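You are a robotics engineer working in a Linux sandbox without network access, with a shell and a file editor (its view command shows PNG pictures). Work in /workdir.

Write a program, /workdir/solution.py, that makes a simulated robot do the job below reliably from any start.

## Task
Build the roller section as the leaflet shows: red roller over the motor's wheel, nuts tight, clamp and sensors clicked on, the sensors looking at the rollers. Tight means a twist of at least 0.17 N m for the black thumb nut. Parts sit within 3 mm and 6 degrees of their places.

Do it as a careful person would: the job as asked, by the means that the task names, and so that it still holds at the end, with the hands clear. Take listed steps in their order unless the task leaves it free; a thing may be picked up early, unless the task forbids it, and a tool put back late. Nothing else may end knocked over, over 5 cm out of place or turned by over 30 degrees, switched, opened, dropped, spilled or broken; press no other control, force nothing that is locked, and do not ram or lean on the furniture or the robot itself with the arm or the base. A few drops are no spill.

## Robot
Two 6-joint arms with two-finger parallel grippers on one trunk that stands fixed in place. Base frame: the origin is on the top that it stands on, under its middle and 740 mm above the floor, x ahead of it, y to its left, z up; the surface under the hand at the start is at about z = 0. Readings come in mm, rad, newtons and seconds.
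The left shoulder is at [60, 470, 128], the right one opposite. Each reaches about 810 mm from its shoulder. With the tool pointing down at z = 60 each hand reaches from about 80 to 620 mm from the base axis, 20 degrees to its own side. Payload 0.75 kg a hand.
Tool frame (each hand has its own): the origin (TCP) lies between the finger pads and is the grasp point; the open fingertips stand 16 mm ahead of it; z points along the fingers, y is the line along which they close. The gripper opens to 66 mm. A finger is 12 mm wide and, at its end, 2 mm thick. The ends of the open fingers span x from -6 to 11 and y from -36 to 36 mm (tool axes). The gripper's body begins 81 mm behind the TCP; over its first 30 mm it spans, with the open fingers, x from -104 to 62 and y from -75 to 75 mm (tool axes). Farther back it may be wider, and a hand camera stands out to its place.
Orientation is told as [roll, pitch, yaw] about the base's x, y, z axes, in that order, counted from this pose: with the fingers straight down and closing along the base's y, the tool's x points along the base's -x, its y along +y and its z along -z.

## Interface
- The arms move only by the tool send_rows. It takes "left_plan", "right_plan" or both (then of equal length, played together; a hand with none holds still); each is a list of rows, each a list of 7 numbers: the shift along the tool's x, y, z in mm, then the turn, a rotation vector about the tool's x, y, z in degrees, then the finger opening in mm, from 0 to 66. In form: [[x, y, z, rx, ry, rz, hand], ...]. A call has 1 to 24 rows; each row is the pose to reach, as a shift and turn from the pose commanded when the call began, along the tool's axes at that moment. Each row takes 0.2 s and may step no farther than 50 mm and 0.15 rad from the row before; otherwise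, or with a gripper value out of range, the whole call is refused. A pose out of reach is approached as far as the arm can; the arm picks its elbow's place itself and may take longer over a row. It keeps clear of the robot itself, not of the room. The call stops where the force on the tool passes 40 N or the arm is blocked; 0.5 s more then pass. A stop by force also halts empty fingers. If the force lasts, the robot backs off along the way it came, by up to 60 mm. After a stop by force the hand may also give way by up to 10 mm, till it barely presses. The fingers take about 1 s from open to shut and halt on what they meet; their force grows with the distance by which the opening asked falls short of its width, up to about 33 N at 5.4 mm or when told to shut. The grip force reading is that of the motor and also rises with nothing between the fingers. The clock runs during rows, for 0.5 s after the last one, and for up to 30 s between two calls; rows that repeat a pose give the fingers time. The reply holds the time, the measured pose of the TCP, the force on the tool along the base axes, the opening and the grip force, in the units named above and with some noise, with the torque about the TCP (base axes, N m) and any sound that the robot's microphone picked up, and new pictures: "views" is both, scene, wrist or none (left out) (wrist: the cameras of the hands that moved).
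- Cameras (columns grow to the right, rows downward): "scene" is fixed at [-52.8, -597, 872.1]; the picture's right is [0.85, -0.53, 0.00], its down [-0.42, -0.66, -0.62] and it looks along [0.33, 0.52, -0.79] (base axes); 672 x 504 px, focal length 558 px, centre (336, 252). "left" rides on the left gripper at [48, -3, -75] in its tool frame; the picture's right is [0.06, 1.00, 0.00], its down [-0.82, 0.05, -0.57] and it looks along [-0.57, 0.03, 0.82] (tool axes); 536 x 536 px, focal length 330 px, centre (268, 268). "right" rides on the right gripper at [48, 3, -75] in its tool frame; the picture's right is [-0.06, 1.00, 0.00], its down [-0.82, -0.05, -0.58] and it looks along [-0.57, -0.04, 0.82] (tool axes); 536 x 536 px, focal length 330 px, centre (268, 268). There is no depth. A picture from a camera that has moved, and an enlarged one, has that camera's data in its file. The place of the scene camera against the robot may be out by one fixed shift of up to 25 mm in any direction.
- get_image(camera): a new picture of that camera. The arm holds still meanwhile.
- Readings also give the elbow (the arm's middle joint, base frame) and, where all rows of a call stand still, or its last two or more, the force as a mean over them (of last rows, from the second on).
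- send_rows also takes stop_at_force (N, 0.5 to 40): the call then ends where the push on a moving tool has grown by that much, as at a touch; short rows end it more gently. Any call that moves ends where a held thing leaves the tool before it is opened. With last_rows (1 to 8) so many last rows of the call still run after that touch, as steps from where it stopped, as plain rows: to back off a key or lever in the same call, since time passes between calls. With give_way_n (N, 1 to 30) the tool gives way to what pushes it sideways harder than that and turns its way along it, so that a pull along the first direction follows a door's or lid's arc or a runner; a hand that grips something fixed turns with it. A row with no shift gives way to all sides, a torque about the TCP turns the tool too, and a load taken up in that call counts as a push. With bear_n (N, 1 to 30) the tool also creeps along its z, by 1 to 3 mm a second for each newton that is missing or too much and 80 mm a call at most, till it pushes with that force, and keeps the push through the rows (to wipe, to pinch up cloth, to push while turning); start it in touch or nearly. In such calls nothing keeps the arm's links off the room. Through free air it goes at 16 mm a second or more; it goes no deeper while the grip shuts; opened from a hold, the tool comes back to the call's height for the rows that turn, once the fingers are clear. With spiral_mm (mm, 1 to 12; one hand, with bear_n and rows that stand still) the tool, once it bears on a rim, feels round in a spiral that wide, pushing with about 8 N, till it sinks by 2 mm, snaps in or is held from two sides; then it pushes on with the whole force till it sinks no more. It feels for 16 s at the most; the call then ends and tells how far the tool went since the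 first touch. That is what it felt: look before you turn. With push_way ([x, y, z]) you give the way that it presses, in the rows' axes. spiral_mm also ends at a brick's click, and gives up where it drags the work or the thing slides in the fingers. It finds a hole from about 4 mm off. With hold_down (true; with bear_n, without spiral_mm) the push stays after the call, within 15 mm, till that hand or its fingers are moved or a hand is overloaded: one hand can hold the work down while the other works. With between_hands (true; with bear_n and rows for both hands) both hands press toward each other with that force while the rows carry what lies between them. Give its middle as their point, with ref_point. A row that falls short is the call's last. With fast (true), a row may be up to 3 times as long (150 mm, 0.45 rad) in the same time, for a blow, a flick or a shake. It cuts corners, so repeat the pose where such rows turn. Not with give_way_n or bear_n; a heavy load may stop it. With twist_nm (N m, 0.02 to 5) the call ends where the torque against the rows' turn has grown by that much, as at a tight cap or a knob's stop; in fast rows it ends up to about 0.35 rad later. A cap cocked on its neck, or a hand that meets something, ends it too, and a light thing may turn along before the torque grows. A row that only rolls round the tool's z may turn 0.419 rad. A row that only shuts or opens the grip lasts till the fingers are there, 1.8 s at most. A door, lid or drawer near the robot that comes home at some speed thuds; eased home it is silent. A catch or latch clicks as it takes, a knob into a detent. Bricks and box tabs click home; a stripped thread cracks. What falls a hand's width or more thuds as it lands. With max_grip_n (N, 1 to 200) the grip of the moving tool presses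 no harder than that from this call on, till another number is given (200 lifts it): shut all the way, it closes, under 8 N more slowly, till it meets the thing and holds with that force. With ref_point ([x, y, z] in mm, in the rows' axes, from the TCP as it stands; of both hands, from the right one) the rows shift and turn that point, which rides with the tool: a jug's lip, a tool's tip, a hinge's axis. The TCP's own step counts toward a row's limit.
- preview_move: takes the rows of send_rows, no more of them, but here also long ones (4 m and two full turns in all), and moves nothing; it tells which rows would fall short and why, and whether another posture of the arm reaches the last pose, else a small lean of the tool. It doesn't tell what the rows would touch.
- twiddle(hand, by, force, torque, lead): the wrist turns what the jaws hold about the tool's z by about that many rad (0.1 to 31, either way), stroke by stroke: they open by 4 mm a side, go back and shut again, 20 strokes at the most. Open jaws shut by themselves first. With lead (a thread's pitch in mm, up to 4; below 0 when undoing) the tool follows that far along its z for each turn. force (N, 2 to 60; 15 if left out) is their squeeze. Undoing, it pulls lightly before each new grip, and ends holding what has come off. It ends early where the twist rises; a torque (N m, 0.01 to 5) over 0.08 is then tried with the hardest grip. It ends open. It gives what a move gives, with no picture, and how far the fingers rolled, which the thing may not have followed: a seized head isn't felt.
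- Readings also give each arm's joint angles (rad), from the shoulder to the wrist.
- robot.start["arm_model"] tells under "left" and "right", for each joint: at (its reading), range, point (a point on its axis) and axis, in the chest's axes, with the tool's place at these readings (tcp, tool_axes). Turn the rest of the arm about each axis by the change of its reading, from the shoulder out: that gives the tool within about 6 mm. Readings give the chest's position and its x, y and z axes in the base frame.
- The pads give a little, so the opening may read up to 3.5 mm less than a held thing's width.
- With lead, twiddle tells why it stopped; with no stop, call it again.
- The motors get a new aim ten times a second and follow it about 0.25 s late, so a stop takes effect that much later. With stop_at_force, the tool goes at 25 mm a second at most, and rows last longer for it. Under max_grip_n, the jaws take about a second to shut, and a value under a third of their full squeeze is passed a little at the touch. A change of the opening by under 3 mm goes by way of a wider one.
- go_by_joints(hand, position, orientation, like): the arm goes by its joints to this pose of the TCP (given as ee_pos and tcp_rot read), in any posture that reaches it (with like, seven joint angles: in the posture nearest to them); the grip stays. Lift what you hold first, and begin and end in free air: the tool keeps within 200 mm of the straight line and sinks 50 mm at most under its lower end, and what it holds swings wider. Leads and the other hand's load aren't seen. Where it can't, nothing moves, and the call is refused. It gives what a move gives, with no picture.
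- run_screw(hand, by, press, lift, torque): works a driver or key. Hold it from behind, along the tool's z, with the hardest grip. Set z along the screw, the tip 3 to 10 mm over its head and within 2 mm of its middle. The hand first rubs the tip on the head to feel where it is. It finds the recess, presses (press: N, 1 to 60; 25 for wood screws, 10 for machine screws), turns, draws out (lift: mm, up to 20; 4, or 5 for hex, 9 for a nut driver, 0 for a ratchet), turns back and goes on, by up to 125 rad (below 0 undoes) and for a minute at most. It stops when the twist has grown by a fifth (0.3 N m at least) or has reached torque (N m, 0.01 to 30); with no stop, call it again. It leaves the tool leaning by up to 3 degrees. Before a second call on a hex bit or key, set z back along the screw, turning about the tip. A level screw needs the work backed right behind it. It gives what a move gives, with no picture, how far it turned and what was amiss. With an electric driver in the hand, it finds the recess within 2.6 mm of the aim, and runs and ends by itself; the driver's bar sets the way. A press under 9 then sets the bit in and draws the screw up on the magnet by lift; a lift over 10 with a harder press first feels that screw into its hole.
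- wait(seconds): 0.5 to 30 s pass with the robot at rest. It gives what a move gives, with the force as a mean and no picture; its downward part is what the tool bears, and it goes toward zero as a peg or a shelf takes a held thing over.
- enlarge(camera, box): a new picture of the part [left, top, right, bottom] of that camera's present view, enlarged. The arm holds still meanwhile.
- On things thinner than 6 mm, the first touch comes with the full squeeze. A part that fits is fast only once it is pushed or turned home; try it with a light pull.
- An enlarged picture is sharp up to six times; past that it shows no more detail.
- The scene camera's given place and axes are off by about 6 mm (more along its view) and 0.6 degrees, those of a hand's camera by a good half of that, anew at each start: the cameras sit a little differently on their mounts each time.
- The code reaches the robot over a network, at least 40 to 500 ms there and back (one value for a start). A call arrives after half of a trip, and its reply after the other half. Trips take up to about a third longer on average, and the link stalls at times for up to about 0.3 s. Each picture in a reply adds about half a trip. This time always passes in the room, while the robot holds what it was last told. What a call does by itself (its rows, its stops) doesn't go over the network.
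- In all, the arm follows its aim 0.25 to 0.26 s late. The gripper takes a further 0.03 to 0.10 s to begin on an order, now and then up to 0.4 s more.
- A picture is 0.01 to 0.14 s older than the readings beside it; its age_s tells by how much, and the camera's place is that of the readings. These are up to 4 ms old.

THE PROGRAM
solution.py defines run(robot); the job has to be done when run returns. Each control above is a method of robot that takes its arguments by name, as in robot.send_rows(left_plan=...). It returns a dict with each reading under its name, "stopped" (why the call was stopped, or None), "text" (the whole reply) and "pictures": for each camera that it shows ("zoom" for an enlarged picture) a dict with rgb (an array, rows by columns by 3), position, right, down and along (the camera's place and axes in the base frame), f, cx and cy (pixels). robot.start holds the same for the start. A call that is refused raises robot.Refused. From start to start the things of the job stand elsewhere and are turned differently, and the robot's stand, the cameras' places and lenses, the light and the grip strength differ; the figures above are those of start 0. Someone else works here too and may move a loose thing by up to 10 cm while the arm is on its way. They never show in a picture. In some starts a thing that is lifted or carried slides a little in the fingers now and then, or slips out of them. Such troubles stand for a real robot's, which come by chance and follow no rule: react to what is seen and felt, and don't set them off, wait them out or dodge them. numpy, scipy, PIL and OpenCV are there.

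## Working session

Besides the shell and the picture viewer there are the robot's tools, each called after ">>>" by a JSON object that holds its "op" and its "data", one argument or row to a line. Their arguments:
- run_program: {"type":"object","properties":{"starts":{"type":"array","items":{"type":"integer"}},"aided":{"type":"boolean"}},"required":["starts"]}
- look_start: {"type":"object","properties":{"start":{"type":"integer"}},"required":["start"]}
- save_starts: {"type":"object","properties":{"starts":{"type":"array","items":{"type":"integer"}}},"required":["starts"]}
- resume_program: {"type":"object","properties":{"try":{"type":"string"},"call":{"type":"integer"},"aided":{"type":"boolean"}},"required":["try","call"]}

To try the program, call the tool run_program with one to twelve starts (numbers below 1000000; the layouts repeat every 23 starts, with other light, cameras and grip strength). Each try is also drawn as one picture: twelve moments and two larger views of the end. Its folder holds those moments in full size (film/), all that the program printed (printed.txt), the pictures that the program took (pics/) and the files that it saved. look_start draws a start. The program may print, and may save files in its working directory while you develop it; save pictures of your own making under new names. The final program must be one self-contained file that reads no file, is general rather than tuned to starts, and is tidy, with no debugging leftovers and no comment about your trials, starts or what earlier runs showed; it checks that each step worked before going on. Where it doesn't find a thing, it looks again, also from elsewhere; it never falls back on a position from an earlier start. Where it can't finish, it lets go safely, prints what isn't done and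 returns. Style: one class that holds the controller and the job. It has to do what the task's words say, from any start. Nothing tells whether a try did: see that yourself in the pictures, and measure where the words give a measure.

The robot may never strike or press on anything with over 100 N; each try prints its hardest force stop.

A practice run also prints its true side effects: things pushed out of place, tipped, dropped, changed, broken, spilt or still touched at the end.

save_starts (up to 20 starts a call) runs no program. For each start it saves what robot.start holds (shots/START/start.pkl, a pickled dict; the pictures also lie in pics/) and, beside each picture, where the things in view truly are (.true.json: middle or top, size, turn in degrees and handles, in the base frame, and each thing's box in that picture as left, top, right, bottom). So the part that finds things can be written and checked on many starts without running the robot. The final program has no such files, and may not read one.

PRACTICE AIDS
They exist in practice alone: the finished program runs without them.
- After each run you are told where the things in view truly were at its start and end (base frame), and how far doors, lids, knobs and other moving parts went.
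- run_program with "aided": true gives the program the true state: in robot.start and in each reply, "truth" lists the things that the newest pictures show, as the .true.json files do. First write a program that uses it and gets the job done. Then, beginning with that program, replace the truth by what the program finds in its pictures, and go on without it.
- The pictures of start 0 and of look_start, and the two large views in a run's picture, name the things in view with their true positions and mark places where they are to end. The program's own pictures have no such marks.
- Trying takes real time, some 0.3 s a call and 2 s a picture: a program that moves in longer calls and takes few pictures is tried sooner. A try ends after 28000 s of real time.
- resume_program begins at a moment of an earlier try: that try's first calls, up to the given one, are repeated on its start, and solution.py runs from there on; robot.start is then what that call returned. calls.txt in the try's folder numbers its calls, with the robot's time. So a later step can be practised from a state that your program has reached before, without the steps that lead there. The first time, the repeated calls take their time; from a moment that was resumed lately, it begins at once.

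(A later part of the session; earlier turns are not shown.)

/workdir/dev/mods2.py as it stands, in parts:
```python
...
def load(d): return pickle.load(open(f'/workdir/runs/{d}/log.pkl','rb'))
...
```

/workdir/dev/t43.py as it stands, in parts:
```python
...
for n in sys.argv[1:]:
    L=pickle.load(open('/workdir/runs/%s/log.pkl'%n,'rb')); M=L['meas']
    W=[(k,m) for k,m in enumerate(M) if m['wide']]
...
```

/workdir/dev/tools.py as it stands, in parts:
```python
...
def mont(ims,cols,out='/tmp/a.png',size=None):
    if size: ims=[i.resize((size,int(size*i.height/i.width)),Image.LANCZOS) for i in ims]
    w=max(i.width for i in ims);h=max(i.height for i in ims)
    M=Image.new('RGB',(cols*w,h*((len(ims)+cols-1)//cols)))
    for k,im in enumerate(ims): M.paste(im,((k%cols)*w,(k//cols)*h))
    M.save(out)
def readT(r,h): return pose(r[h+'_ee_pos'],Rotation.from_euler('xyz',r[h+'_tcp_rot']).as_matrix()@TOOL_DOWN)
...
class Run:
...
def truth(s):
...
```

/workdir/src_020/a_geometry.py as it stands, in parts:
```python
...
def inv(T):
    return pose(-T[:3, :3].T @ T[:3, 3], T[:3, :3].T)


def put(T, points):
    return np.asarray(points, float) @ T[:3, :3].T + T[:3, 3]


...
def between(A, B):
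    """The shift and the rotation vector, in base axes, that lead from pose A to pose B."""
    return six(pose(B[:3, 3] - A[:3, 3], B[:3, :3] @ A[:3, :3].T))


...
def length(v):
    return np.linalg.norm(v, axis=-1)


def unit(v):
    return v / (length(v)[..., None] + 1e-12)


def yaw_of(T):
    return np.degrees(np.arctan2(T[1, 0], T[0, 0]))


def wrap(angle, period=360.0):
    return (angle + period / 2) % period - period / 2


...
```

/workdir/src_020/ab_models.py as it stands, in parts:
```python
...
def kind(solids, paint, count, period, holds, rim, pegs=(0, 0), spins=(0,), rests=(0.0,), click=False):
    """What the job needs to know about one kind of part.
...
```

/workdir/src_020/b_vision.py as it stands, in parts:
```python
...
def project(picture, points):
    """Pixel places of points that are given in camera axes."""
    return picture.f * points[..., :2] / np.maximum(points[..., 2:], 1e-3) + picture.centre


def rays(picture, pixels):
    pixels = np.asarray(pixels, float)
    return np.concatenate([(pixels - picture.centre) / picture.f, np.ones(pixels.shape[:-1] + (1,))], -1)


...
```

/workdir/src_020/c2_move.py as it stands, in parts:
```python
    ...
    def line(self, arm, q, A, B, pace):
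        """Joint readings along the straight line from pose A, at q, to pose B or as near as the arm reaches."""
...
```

View /tmp/a.png

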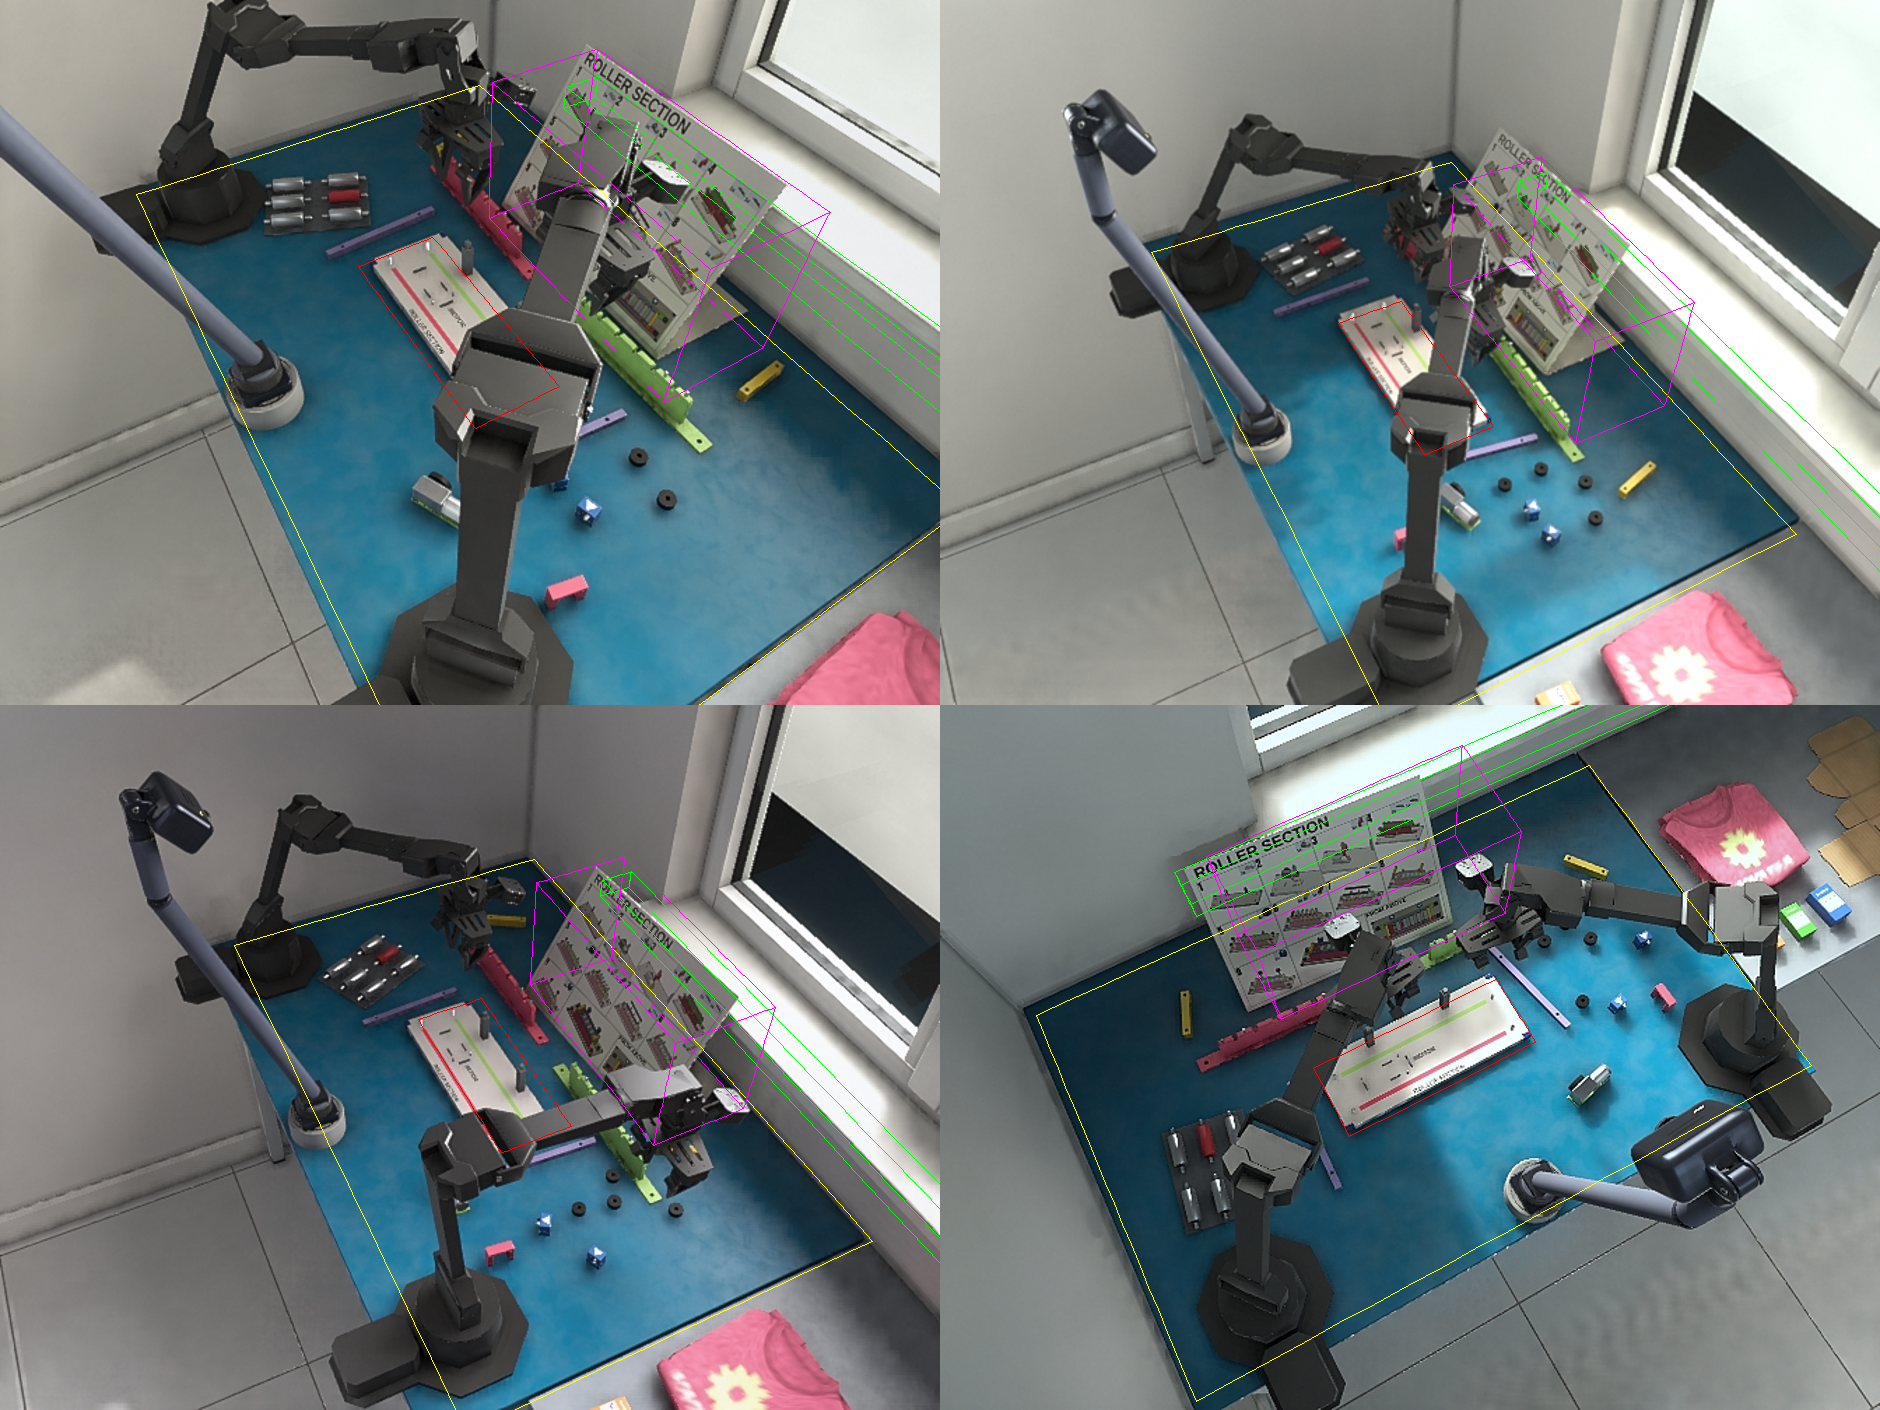

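```bash
cd /workdir/dev; cat > t56.py <<'EOF'
from tools import *
def wire(d,pic,V,box,col,sc):
    x0,x1,y0,y1,z0,z1=box
    C=[(x,y,z) for x in (x0,x1) for y in (y0,y1) for z in (z0,z1)]
    for i in range(8):
        for j in range(i):
            if bin(i^j).count('1')==1:
                P=put(V,np.linspace(C[i],C[j],60)); P=P[P[:,2]>20]
                if len(P)>1: d.line([tuple(x) for x in project(pic,P)*sc],fill=col)
ims=[]
for rn in ('020_start31','020_start43','020_start35'):
    r=Run(rn); c=[]
    for m in r.meas:
        if m['n'][0] in r.files and m['n'][0] not in [x[1] for x in c]:
            pic=Bag(f=330,centre=np.array([268,268.])); P=put(inv(m['camera']),[(700,y,170) for y in range(-600,0,20)]); uv=project(pic,P)
            vis=((P[:,2]>30)&(uv>20).all(1)&(uv<516).all(1)&((uv[:,1]<230)|(abs(uv[:,0]-268)<90)))
            c.append(((vis*300/np.maximum(P[:,2],100)).sum(),m['n'][0],m))
    c.sort(key=lambda x:-x[0]); used=[]
    for s,n,m in c:
        if len(used)<2 and all(length(between(m['camera'],u)*[1,1,1,200,200,200])>90 for u in used):
            used.append(m['camera']); pic=r.pic(n); im=Image.fromarray(pic.rgb); d=ImageDraw.Draw(im); py=m['plate'][1,3]; px=m['plate'][0,3]-304
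            for b,col in eval(sys.argv[1]): wire(d,pic,inv(m['camera']),(b[0]+px,b[1]+px,b[2]+py,b[3]+py,b[4],b[5]),col,1)
            im=im.rotate(180); ImageDraw.Draw(im).text((3,3),rn+' %d'%n+str(m['camera'][:3,3].round())); ims.append(im)
mont(ims,3)
EOF
python t56.py "[((-20,725,-600,600,0,0),(255,255,0)),((700,760,-900,250,140,180),(0,255,0)),((520,680,-200,200,0,260),(255,0,255))]"
```

```text
(no output)
```

View /tmp/a.png

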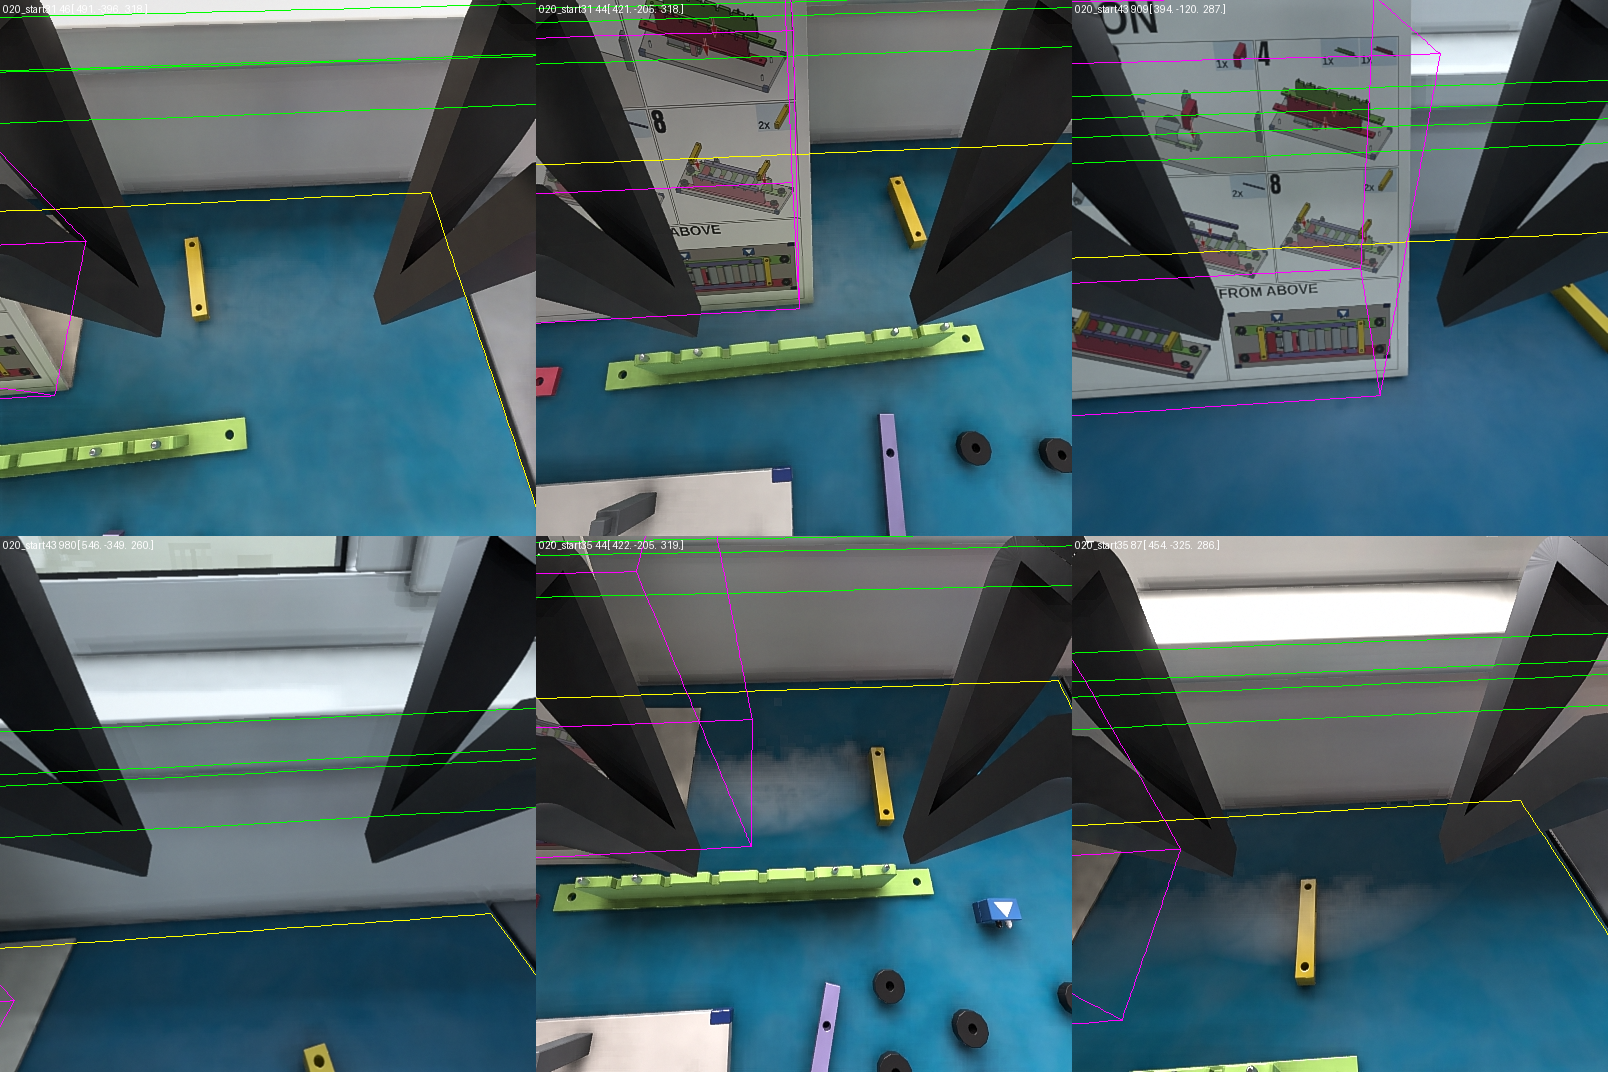

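```bash
cd /workdir/dev; python - <<'EOF'
from tools import *
obs=[('020_start31',46,21,62),('020_start43',980,180,224),('020_start35',87,102,139)]
for k in (2,3):
    A=[];b=[]
    for o in obs:
        r=Run(o[0]); m=[m for m in r.meas if m['n'][0]==o[1]][0]; pic=r.pic(o[1]); C=m['camera']
        d=C[:3,:3]@rays(pic,(536-268,536-o[k])); n=unit(np.array([-d[2],d[0]])); A.append(n); b.append(n@(C[[0,2],3]-(m['plate'][0,3]-304,0)))
    x=np.linalg.lstsq(np.array(A),np.array(b),rcond=None)[0]; print(x,np.array(A)@x-b)
for rn,n0 in (('020_start31',1328),('020_start43',1801),('020_start35',2200)):
    L=pickle.load(open('/workdir/runs/%s/log.pkl'%rn,'rb'))
    for n,name,k,r in L['calls']:
        if n>=n0 and r.get('stopped') and 'force' in r['stopped']:
            T=readT(r,'right'); print(rn,n,T[:3,3],np.degrees(r['right_tcp_rot']),put(T,[(-104,0,-81),(-104,0,-111)]).ravel(), r['text'].split('\n')[-1][:200])
EOF
awk '/==== step 17/,/!!! mount/' ../runs/020_start35/dev.txt | grep -v "   pic" | cut -c1-200 | head -40
```

```text
[703.51 202.96] [ 0.05 -0.3   0.24]
[715.51 171.23] [ 0.72 -1.77  1.06]
020_start31 1328 [ 643.5 -328.5   80.2] [ -0.29 -22.69   7.28] [ 707.64 -319.9   195.05  696.14 -321.22  222.72] stopped in row 9 (right hand): the force on the tool passed its limit at 41 N (the readings are from after the stop); the commanded pose is now the measured one
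020_start31 1335 [ 644.  -330.3   80.3] [ -0.23 -22.8    6.82] [ 707.98 -322.32  195.28  696.42 -323.58  222.93] stopped in row 9 (right hand): the force on the tool passed its limit at 44 N (the readings are from after the stop); the commanded pose is now the measured one
020_start31 1342 [ 642.5 -331.5   80.1] [ -0.52 -22.63   7.16] [ 706.73 -322.69  194.88  695.24 -323.87  222.57] stopped in row 8 (right hand): the force on the tool passed its limit at 42 N (the readings are from after the stop); the commanded pose is now the measured one
020_start31 1349 [ 643.3 -330.9   80. ] [ -0.29 -22.69   6.99] [ 707.48 -322.62  194.85  695.97 -323.88  222.52] stopped in row 8 (right hand): the force on the tool passed its limit at 40 N (the readings are from after the stop); the commanded pose is now the measured one
020_start31 1356 [ 643.1 -330.8   80.1] [  0.   -22.63   6.88] [ 707.46 -323.04  194.88  695.99 -324.42  222.57] stopped in row 8 (right hand): the force on the tool passed its limit at 41 N (the readings are from after the stop); the commanded pose is now the measured one
020_start43 1801 [ 607.6 -379.8  104. ] [ 0.23 -8.88 11.8 ] [ 696.01 -361.66  200.08  691.5  -362.72  229.72] stopped in row 6 (right hand): the force on the tool passed its limit at 40 N (the readings are from after the stop); the commanded pose is now the measured one
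020_start43 1806 [ 609.5 -377.8  103.9] [ 0.17 -8.88 11.63] [ 697.94 -359.84  199.98  693.43 -360.87  229.62] stopped in row 7 (right hand): the force on the tool passed its limit at 40 N (the readings are from after the stop); the commanded pose is now the measured one
020_start43 1811 [ 611.1 -377.5  102.3] [ 0.   -9.8  11.29] [ 698.08 -360.14  199.82  693.08 -361.14  229.38] stopped in row 7 (right hand): the force on the tool passed its limit at 43 N (the readings are from after the stop); the commanded pose is now the measured one
020_start43 1816 [ 612.9 -377.9  102.2] [ 0.   -9.91 11.75] [ 699.55 -359.88  199.89  694.5  -360.93  229.45] stopped in row 8 (right hand): the force on the tool passed its limit at 43 N (the readings are from after the stop); the commanded pose is now the measured one
020_start43 1821 [ 607.6 -378.9  104. ] [ 0.   -8.71 11.63] [ 696.28 -360.65  199.81  691.83 -361.56  229.47] stopped in row 7 (right hand): the force on the tool passed its limit at 40 N (the readings are from after the stop); the commanded pose is now the measured one
020_start35 2200 [200.   72.9  56.6] [-0.29 29.51 -6.07] [329.72  59.51  75.87 344.42  58.09 101.98] stopped in row 12 (right hand): the force on the tool passed its limit at 40 N (the readings are from after the stop); the commanded pose is now the measured one
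020_start35 2222 [201.3  71.3  53.6] [-0.97 28.3  -6.19] [330.66  58.66  75.59 344.85  57.63 102.  ] stopped in row 12 (right hand): the force on the tool passed its limit at 41 N (the readings are from after the stop); the commanded pose is now the measured one
020_start35 2247 [200.7  71.1  53.3] [ 0.17 28.19 -5.5 ] [330.01  58.4   75.56 344.1   56.96 102.01] stopped in row 12 (right hand): the force on the tool passed its limit at 40 N (the readings are from after the stop); the commanded pose is now the measured one
==== step 17 stop call 2180
#2180 t=3462 cpu=331 fetch stop 
#2180 t=3462 cpu=332 relays  
#2180 t=3462 cpu=335 pick right stop cost 23.53 [573.45 -300.57 19.81 | -49.11 1.05 171.16] w 14 at [ 584.47 -301.      0.19] RELAY
   #2193 servo 3 calls from [0.26 0.52 -1.15 | 0.09 0.08 0.18] to [-0.12 0.61 0.78 | -0.10 0.72 0.13]
   #2194 fingers 0 -> 12.8 33.6
#2195 t=3495 cpu=336 set_down right 
   #2200 send_rows: stopped in row 12 (right hand): the force on the tool passed its limit at 40 N (the readings are from after the stop); the commanded pose is now the measured one stopped in row 12 
  !! set_down: the right arm didn't get there: stopped in row 12 (right hand): the force on the tool passed its limit at 40 N (the readings are from after the stop); the commanded pose is now the meas
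  !! fetch: the right arm didn't get there: stopped in row 12 (right hand): the force on the tool passed its limit at 40 N (the readings are from after the stop); the commanded pose is now the measure
  !!! mount RuntimeError the right arm didn't get there: stopped in row 12 (right hand): the force on the tool passed its limit at 40 N (the readings are from after the stop); the commanded pose is no
```

```bash
cd /workdir/dev; cat > t57.py <<'EOF'
from tools import *
import collections
E=collections.defaultdict(list)
for d in sorted(glob.glob('/workdir/runs/%s*'%sys.argv[1])):
    s=int(d.split('start')[1]); st=pickle.load(open(d+'/state_0.pkl','rb')); tr=truth(s); miss=[]
    for p in st['parts']:
        if not p.known: miss.append(p.name); continue
        c=[T for n,T in tr if n==p.name]
        if not c: continue
        T=min(c,key=lambda T:length(T[:2,3]-p.T[:2,3])); e=p.T[:2,3]-T[:2,3]
        if length(e)<45: E[p.name].append((s,*e,wrap(yaw_of(p.T)-yaw_of(T),p.kind.period),*T[:2,3]))
        else: miss.append('?%s %s'%(p.name,p.T[:2,3]))
    print(s,'unknown:',miss)
for k,v in E.items():
    v=np.array(v); print(k,len(v),'mean',v[:,1:4].mean(0),'sd',v[:,1:4].std(0),'big:',[tuple(int(y) for y in x) for x in v if length(x[1:3])>11])
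EOF
python t57.py 020
```

```text
26 unknown: ['?nut [ 333.86 -314.42]']
31 unknown: ['?nut [ 212.74 -217.26]', '?nut [ 386.17 -412.16]']
32 unknown: ['steel roller', '?nut [ 295.98 -248.7 ]', '?nut [ 458.66 -360.84]']
33 unknown: ['steel roller', '?nut [ 311.42 -267.93]']
34 unknown: ['?nut [ 333.85 -274.06]', '?nut [ 435.61 -399.52]']
35 unknown: ['steel roller', '?nut [ 378.2  -430.59]', '?nut [ 340.41 -272.02]']
36 unknown: ['steel roller', 'steel roller', 'steel roller', '?nut [ 398.05 -267.46]']
37 unknown: ['?nut [ 308.38 -254.4 ]', '?nut [ 513.46 -333.45]']
39 unknown: ['?nut [ 354.11 -301.25]', '?nut [ 393.48 -417.43]']
40 unknown: ['?nut [ 487.85 -430.77]', '?nut [ 428.25 -324.84]']
43 unknown: ['steel roller', 'steel roller', 'steel roller', '?nut [ 344.37 -313.9 ]', '?nut [ 421.   -184.34]']
45 unknown: ['?nut [ 361.7  -452.71]', '?nut [ 331.37 -314.22]']
pink frame 12 mean [0.62 1.12 0.01] sd [4.13 4.07 0.63] big: [(34, -8, 7, 1, 480, 260)]
green frame 12 mean [1.32 1.16 0.14] sd [3.46 4.11 0.62] big: []
rail 24 mean [-0.1   0.21  0.06] sd [6.13 3.42 0.55] big: [(36, -21, -5, 0, 331, -194)]
stop 24 mean [0.99 0.97 0.19] sd [4.87 4.82 0.62] big: [(34, -11, 10, 1, 611, 432), (34, 5, 9, 0, 540, -375), (35, 10, -5, 0, 561, 475)]
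red roller 11 mean [0.29 1.34 0.03] sd [5.03 3.08 0.58] big: [(34, -10, 5, 0, 323, 427)]
motor 12 mean [0.93 0.74 0.4 ] sd [3.84 2.07 0.63] big: []
steel roller 51 mean [-0.18  1.01  0.06] sd [5.01 3.07 0.65] big: [(34, -11, 3, 0, 216, 458), (34, -10, 4, 0, 225, 408), (34, -11, 5, 0, 314, 476), (34, -9, 5, 0, 332, 378)]
nut 27 mean [0.85 0.53 1.33] sd [4.05 3.58 8.56] big: []
clamp 11 mean [1.39 0.67 0.22] sd [4.59 2.23 0.67] big: []
```

```bash
cd /workdir/runs; for s in 31 43; do awk '/==== step 16/,/!!! mount/' 020_start$s/dev.txt | grep " pick " | cut -c1-200 | head -2; grep errors 020_start$s/dev.txt | tail -1 | cut -c1-150; done; echo; awk '/==== step 1 /,/!!! mount/' 020_start33/dev.txt | cut -c1-220 | head -30; echo; grep -n "tighten" 020_start43/dev.txt; grep "^nut" 020_start43/dev.txt
```

```text
#1321 t=2602 cpu=268 pick right stop cost 3.79 [628.77 -334.42 22.64 | 0.95 -15.98 7.33] w 14 at [ 630.28 -334.26    0.05] 
right errors [-0.41 -0.02  0.56  1.14 -1.72 -1.19] [ 0.22  0.09 -0.15  0.13  0.   -0.  ] [-0.03 -0.06 -0.27 -0.01] mount [1.02 -1.00 -2.47 | -0.08 0.1
#1797 t=3820 cpu=520 pick right stop cost 2.16 [589.66 -385.21 21.06 | -0.00 -0.07 10.53] w 14 at [ 586.73 -385.75    0.06] 
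right errors [-0.1   0.36 -0.15 -0.57  1.6   1.07] [-0.14 -0.15  0.13  0.11  0.07 -0.01] [-0.   -0.03 -0.19 -0.08] mount [-1.61 0.14 -0.47 | 0.07 -0.2

==== step 1 clamp call 226
#226 t=472 cpu=70 fetch clamp 
#226 t=472 cpu=71 relays  
#226 t=472 cpu=80 pick right clamp cost 8.06 [126.41 -355.21 35.12 | -0.03 -0.01 61.58] w 44 at [ 124.99 -357.86    1.12] RELAY
   pic [229] r clamp sup 0.94 n 69 move [-0.37 -0.76 0.73 | 0.02 -0.38 0.27] sd [0.17 0.09 0.43 | 0.19 0.19 0.21] sw 0.7 
   pic [229] r clamp sup 0.95 n 70 move [0.07 0.00 0.05 | 0.01 -0.09 -0.00] sd [0.13 0.07 0.32 | 0.15 0.15 0.15] sw 0.7 
   pic [231] r clamp sup 0.97 n 89 move [0.21 -0.45 -0.35 | -0.02 0.02 -0.06] sd [0.13 0.07 0.26 | 0.14 0.14 0.13] sw 0.6 
   #232 send_rows: None right hand out of reach, approached as far as the arm can: row 4 (row 4: the arm would meet the robot's body; short by 6.0 mm and 0.0 rad)
  !! fetch: the right arm didn't get there: out of reach
  !!! mount RuntimeError the right arm didn't get there: out of reach

367:#317 t=684 cpu=97 tighten right nut
463:#481 t=920 cpu=104 tighten right nut
565:#668 t=1197 cpu=113 tighten left nut
667:#856 t=1476 cpu=124 tighten left nut
nut True [339.74 199.66 22.15 | -0.29 2.53 51.10] mounted [-0.19 0.39 0.85 | 0.68 2.34 6.27]
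nut True [268.93 199.59 22.40 | -0.38 -1.26 41.21] mounted [-1.30 0.38 1.07 | -0.79 -1.04 -1.28]
nut True [337.21 -120.50 22.29 | 3.21 0.05 -127.16] mounted [-0.09 0.13 0.84 | 1.00 2.42 5.84]
nut True [267.34 -119.90 22.39 | 3.46 0.51 -131.73] mounted [-0.12 0.27 0.92 | 0.68 2.72 2.83]
```

```bash
cd /workdir/runs; sed -n '645,720p' 020_start43/dev.txt | cut -c1-170
```

```text
   pic [836] l nut sup 0.78 n 59 move [0.13 -0.05 0.01 | 0.02 -0.02 0.06] sd [0.18 0.06 0.36 | 0.22 0.20 0.67] sw 0.3 
   #840 servo 4 calls from [-0.64 0.57 -2.17 | 0.36 0.10 0.11] to [-0.07 0.37 -1.06 | -0.36 -0.25 -0.14]
   #841 fingers 0 -> 23.2 30.5
   pic [842] l nut sup 0.73 n 47 move [0.21 0.10 -0.00 | -0.12 -0.11 -0.12] sd [0.18 0.08 0.34 | 0.34 0.31 1.33] sw 0.3 
   picked True
#842 t=1451 cpu=122 insert left  
   pic [845] l plate sup 0.88 n 204 move [0.21 -0.66 -0.18 | -0.07 -0.02 0.04] sd [0.07 0.11 0.22 | 0.13 0.06 0.04] sw 0.9 
   pic [845] l nut sup 0.86 n 45 move [-0.15 -0.08 0.31 | -0.87 -0.51 -0.19] sd [0.21 0.11 0.35 | 0.51 0.46 1.08] sw 0.3 
   pic [845] l nut sup 0.87 n 46 move [-0.84 -0.04 2.14 | -0.57 -1.63 -0.12] sd [0.28 0.11 0.51 | 0.53 0.50 1.12] sw -1.6 wide
   held in plate [-159.69 -33.72 42.62 | -0.86 -0.46 -0.24] F [-2.4, 1.6, -2.6] w 23.2
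   pic [847] l plate sup 0.90 n 175 move [-0.11 -0.44 0.15 | 0.02 0.00 0.01] sd [0.06 0.10 0.19 | 0.12 0.05 0.03] sw 0.8 
   pic [847] l nut sup 0.76 n 44 move [-0.08 -0.05 0.23 | -0.24 -0.03 -0.27] sd [0.17 0.09 0.30 | 0.41 0.36 0.90] sw -0.1 
   pic [847] l nut sup 0.77 n 47 move [-0.57 0.04 1.78 | 0.87 -1.51 0.61] sd [0.28 0.11 0.52 | 0.54 0.52 0.95] sw -1.7 wide
   held in plate [-160.01 -34.08 22.90 | -0.15 -0.07 0.02] F [-0.7, 1.4, -0.3] w 23.2
   #851 servo 4 calls from [-0.98 -0.03 -5.91 | 0.07 -0.15 -0.02] to [-1.08 0.69 -3.84 | -0.01 -0.30 -0.01]
#851 t=1468 cpu=123 dip left 8.336026051394303
   pic [853] l plate sup 0.87 n 159 move [-0.02 -0.28 -0.01 | -0.01 0.05 0.00] sd [0.07 0.12 0.38 | 0.14 0.10 0.04] sw 0.2 
   pic [853] l nut sup 0.74 n 45 move [0.22 -0.04 0.02 | -0.02 -0.46 -0.16] sd [0.18 0.08 0.30 | 0.37 0.39 0.79] sw -0.2 
   pic [853] l nut sup 0.78 n 46 move [-0.27 0.05 1.80 | 0.99 -2.71 -0.25] sd [0.26 0.14 0.51 | 0.62 0.50 1.03] sw -1.9 wide
   held in plate [-160.26 -35.19 12.67 | -1.15 0.43 -0.16] F [-1.0, 1.3, -0.8] w 23.2
#853 t=1470 cpu=124 press left 4
   #856 roll 0.80 twist 0.13 tool [-158.10 -36.43 37.11  w 23.2
#856 t=1476 cpu=124 tighten left nut
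   #861 roll 0.06 twist 0.02 tool [-159.22 -34.81 29.57  w 23.2
   #862 roll 1.55 twist 0.03 tool [-158.83 -37.18 29.10  w 23.2
   #867 roll 0.06 twist 0.02 tool [-159.24 -35.12 29.92  w 23.2
   #868 roll 1.55 twist 0.09 tool [-159.12 -37.04 29.76  w 23.1
   #873 roll 0.06 twist 0.05 tool [-158.69 -34.99 29.99  w 23.4
   #874 roll 1.55 twist 0.07 tool [-158.72 -37.40 29.76  w 23.4
   #879 roll 0.06 twist 0.10 tool [-159.62 -35.63 29.92  w 23.4
   #880 roll 1.55 twist 0.17 tool [-159.40 -36.58 29.73  w 23.4
   #884 roll 0.06 twist 0.09 tool [-160.05 -36.26 29.87  w 23.1
   #885 roll 1.55 twist 0.10 tool [-160.12 -35.89 29.70  w 23.1
   #890 roll 0.06 twist 0.06 tool [-158.00 -34.18 29.67  w 23.3
   #891 roll 1.55 twist 0.24 tool [-157.94 -38.06 29.61  w 23.3
   #892 roll 0.06 twist 0.27 tool [-158.05 -37.98 29.70  w 23.3
#892 t=1524 cpu=124 release left
   #893 fingers 34.0 -> 34.3 0.0
#894 t=1528 cpu=124 inspect left nut
   pic [896] l plate sup 0.86 n 79 move [0.36 -1.60 -0.16 | -0.12 -0.03 -0.17] sd [0.13 0.26 0.52 | 0.15 0.15 0.09] sw 2.6 
   pic [896] l nut sup 0.80 n 50 move [-1.26 0.43 1.32 | -0.82 -1.07 -1.26] sd [0.24 0.16 0.59 | 0.79 0.68 1.44] sw 2.8 
   pic [896] l nut sup 0.80 n 52 move [0.10 0.31 7.57 | -1.09 2.36 -1.51] sd [0.33 0.18 0.99 | 0.85 0.72 1.26] sw -0.3 wide
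==== step 8 steel roller call 896
#896 t=1530 cpu=125 fetch steel roller 
#896 t=1530 cpu=125 search  
   pic [899] l steel roller sup 0.02 n 38 move [2.76 -1.43 0.03 | -0.02 -0.02 2.61] sd [0.78 1.68 1.08 | 0.27 0.26 1.44] sw 0.0 
   pic [899] l steel roller sup 0.04 n 29 move [0.77 -0.67 0.05 | -0.01 -0.00 -1.12] sd [0.66 1.44 1.05 | 0.27 0.26 1.40] sw -0.0 
   pic [899] l steel roller sup 0.39 n 50 move [-0.16 -0.09 0.68 | -0.07 0.03 0.63] sd [0.18 0.18 0.78 | 0.27 0.26 0.36] sw -0.0 
   pic [899] l steel roller sup 0.02 n 34 move [0.97 0.75 -0.06 | 0.01 -0.01 -2.63] sd [0.75 1.72 1.04 | 0.27 0.26 1.62] sw -0.1 
   pic [899] l steel roller sup 0.37 n 52 move [10.79 1.85 -0.00 | 0.04 -0.07 0.45] sd [0.17 0.21 0.82 | 0.28 0.26 0.48] sw 0.2 
   pic [901] l steel roller sup 0.47 n 48 move [-0.78 -0.98 0.69 | -0.07 0.04 0.51] sd [0.27 0.17 0.79 | 0.28 0.26 0.40] sw -0.5 
   pic [901] l steel roller sup 0.31 n 52 move [11.07 0.27 0.12 | 0.03 -0.08 0.31] sd [0.18 0.26 0.83 | 0.28 0.26 0.45] sw 0.4 
#901 t=1546 cpu=130 pick left steel roller cost 1.60 [322.09 450.70 21.43 | -0.01 0.01 6.12] w 22 at [319.11 450.38  11.43] 
   pic [904] l red roller sup 0.77 n 98 move [-1.52 -1.22 2.12 | -0.14 0.09 0.21] sd [0.17 0.10 0.38 | 0.24 0.25 0.17] sw -0.0 
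   pic [904] l steel roller sup 0.34 n 104 move [-6.55 -1.84 -1.86 | -0.86 0.01 2.89] sd [0.13 0.14 0.46 | 0.25 0.25 0.19] sw 0.2 
   pic [904] l steel roller sup 0.02 n 54 move [0.86 0.30 -0.01 | 0.00 -0.00 2.02] sd [0.40 0.87 0.57 | 0.26 0.25 0.55] sw 0.0 
   pic [904] l steel roller sup 0.01 n 57 move [-1.25 0.97 -0.03 | 0.01 0.00 -0.37] sd [0.33 0.89 0.56 | 0.26 0.25 0.92] sw -0.0 
   pic [904] l steel roller sup 0.42 n 102 move [0.30 0.21 0.43 | -0.17 -0.02 -0.14] sd [0.06 0.09 0.38 | 0.24 0.25 0.15] sw -0.0 
   picked False
#904 t=1556 cpu=131 search  
   pic [907] r steel roller sup 0.33 n 62 move [0.59 -1.01 0.15 | -0.01 -0.01 -7.15] sd [0.58 0.54 0.82 | 0.27 0.27 0.35] sw 0.6 
   pic [907] r steel roller sup 0.47 n 54 move [0.57 0.01 -0.10 | 0.01 0.00 -6.37] sd [0.55 0.48 0.78 | 0.26 0.27 0.30] sw 0.3 
   pic [907] r steel roller sup 0.32 n 61 move [0.48 -3.37 0.17 | -0.02 -0.01 -7.07] sd [0.58 0.73 0.81 | 0.27 0.27 0.35] sw 0.5 
   pic [907] r steel roller sup 0.29 n 59 move [-4.27 -0.01 -0.04 | 0.00 0.03 -7.17] sd [0.57 0.41 0.78 | 0.26 0.27 0.40] sw 0.1 
#907 t=1566 cpu=133 search  
   pic [909] r steel roller sup 0.28 n 48 move [1.74 -0.74 0.21 | 0.01 -0.03 -7.45] sd [0.46 0.54 0.78 | 0.26 0.26 0.59] sw 1.5 
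   pic [909] r steel roller sup 0.46 n 44 move [2.00 0.44 0.29 | 0.01 -0.03 7.73] sd [0.44 0.66 0.79 | 0.26 0.26 0.48] sw 2.3 
   pic [909] r steel roller sup 0.25 n 46 move [-5.06 3.28 -0.09 | 0.01 0.04 7.64] sd [0.53 0.60 0.79 | 0.26 0.26 0.62] sw -0.1 
   pic [909] r steel roller sup 0.25 n 47 move [-4.70 3.69 -0.06 | 0.01 0.03 7.59] sd [0.52 0.55 0.79 | 0.26 0.26 0.62] sw -0.0 
#911 t=1577 cpu=137 pick left steel roller cost 1.66 [236.03 331.82 25.01 | -0.00 0.03 9.61] w 22 at [233.06 331.32  15.01] 
   pic [914] l rail sup 0.69 n 123 move [0.09 1.58 -0.26 | 0.17 -0.24 -0.07] sd [0.19 0.14 0.39 | 0.24 0.17 0.07] sw 0.3 
   pic [914] l red roller sup 0.84 n 56 move [1.32 -0.83 0.74 | -0.39 -0.10 -0.42] sd [0.19 0.47 0.48 | 0.18 0.25 0.18] sw 0.1 
   pic [914] l steel roller sup 0.62 n 104 move [-1.36 -0.26 -0.46 | 0.13 -0.00 -0.37] sd [0.12 0.08 0.35 | 0.22 0.25 0.14] sw -1.3 
   pic [914] l steel roller sup 0.63 n 59 move [-0.58 1.92 -0.02 | -0.05 0.00 -0.37] sd [0.07 0.42 0.40 | 0.19 0.25 0.18] sw -0.5 
   pic [914] l steel roller sup 0.01 n 38 move [1.03 1.44 -0.03 | 0.00 0.01 -1.54] sd [0.51 1.62 0.47 | 0.23 0.25 1.23] sw 0.0 
   pic [914] l steel roller sup 0.01 n 40 move [-0.38 -0.59 0.01 | 0.00 0.01 -1.38] sd [0.63 1.46 0.50 | 0.23 0.25 1.39] sw 0.0 
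```

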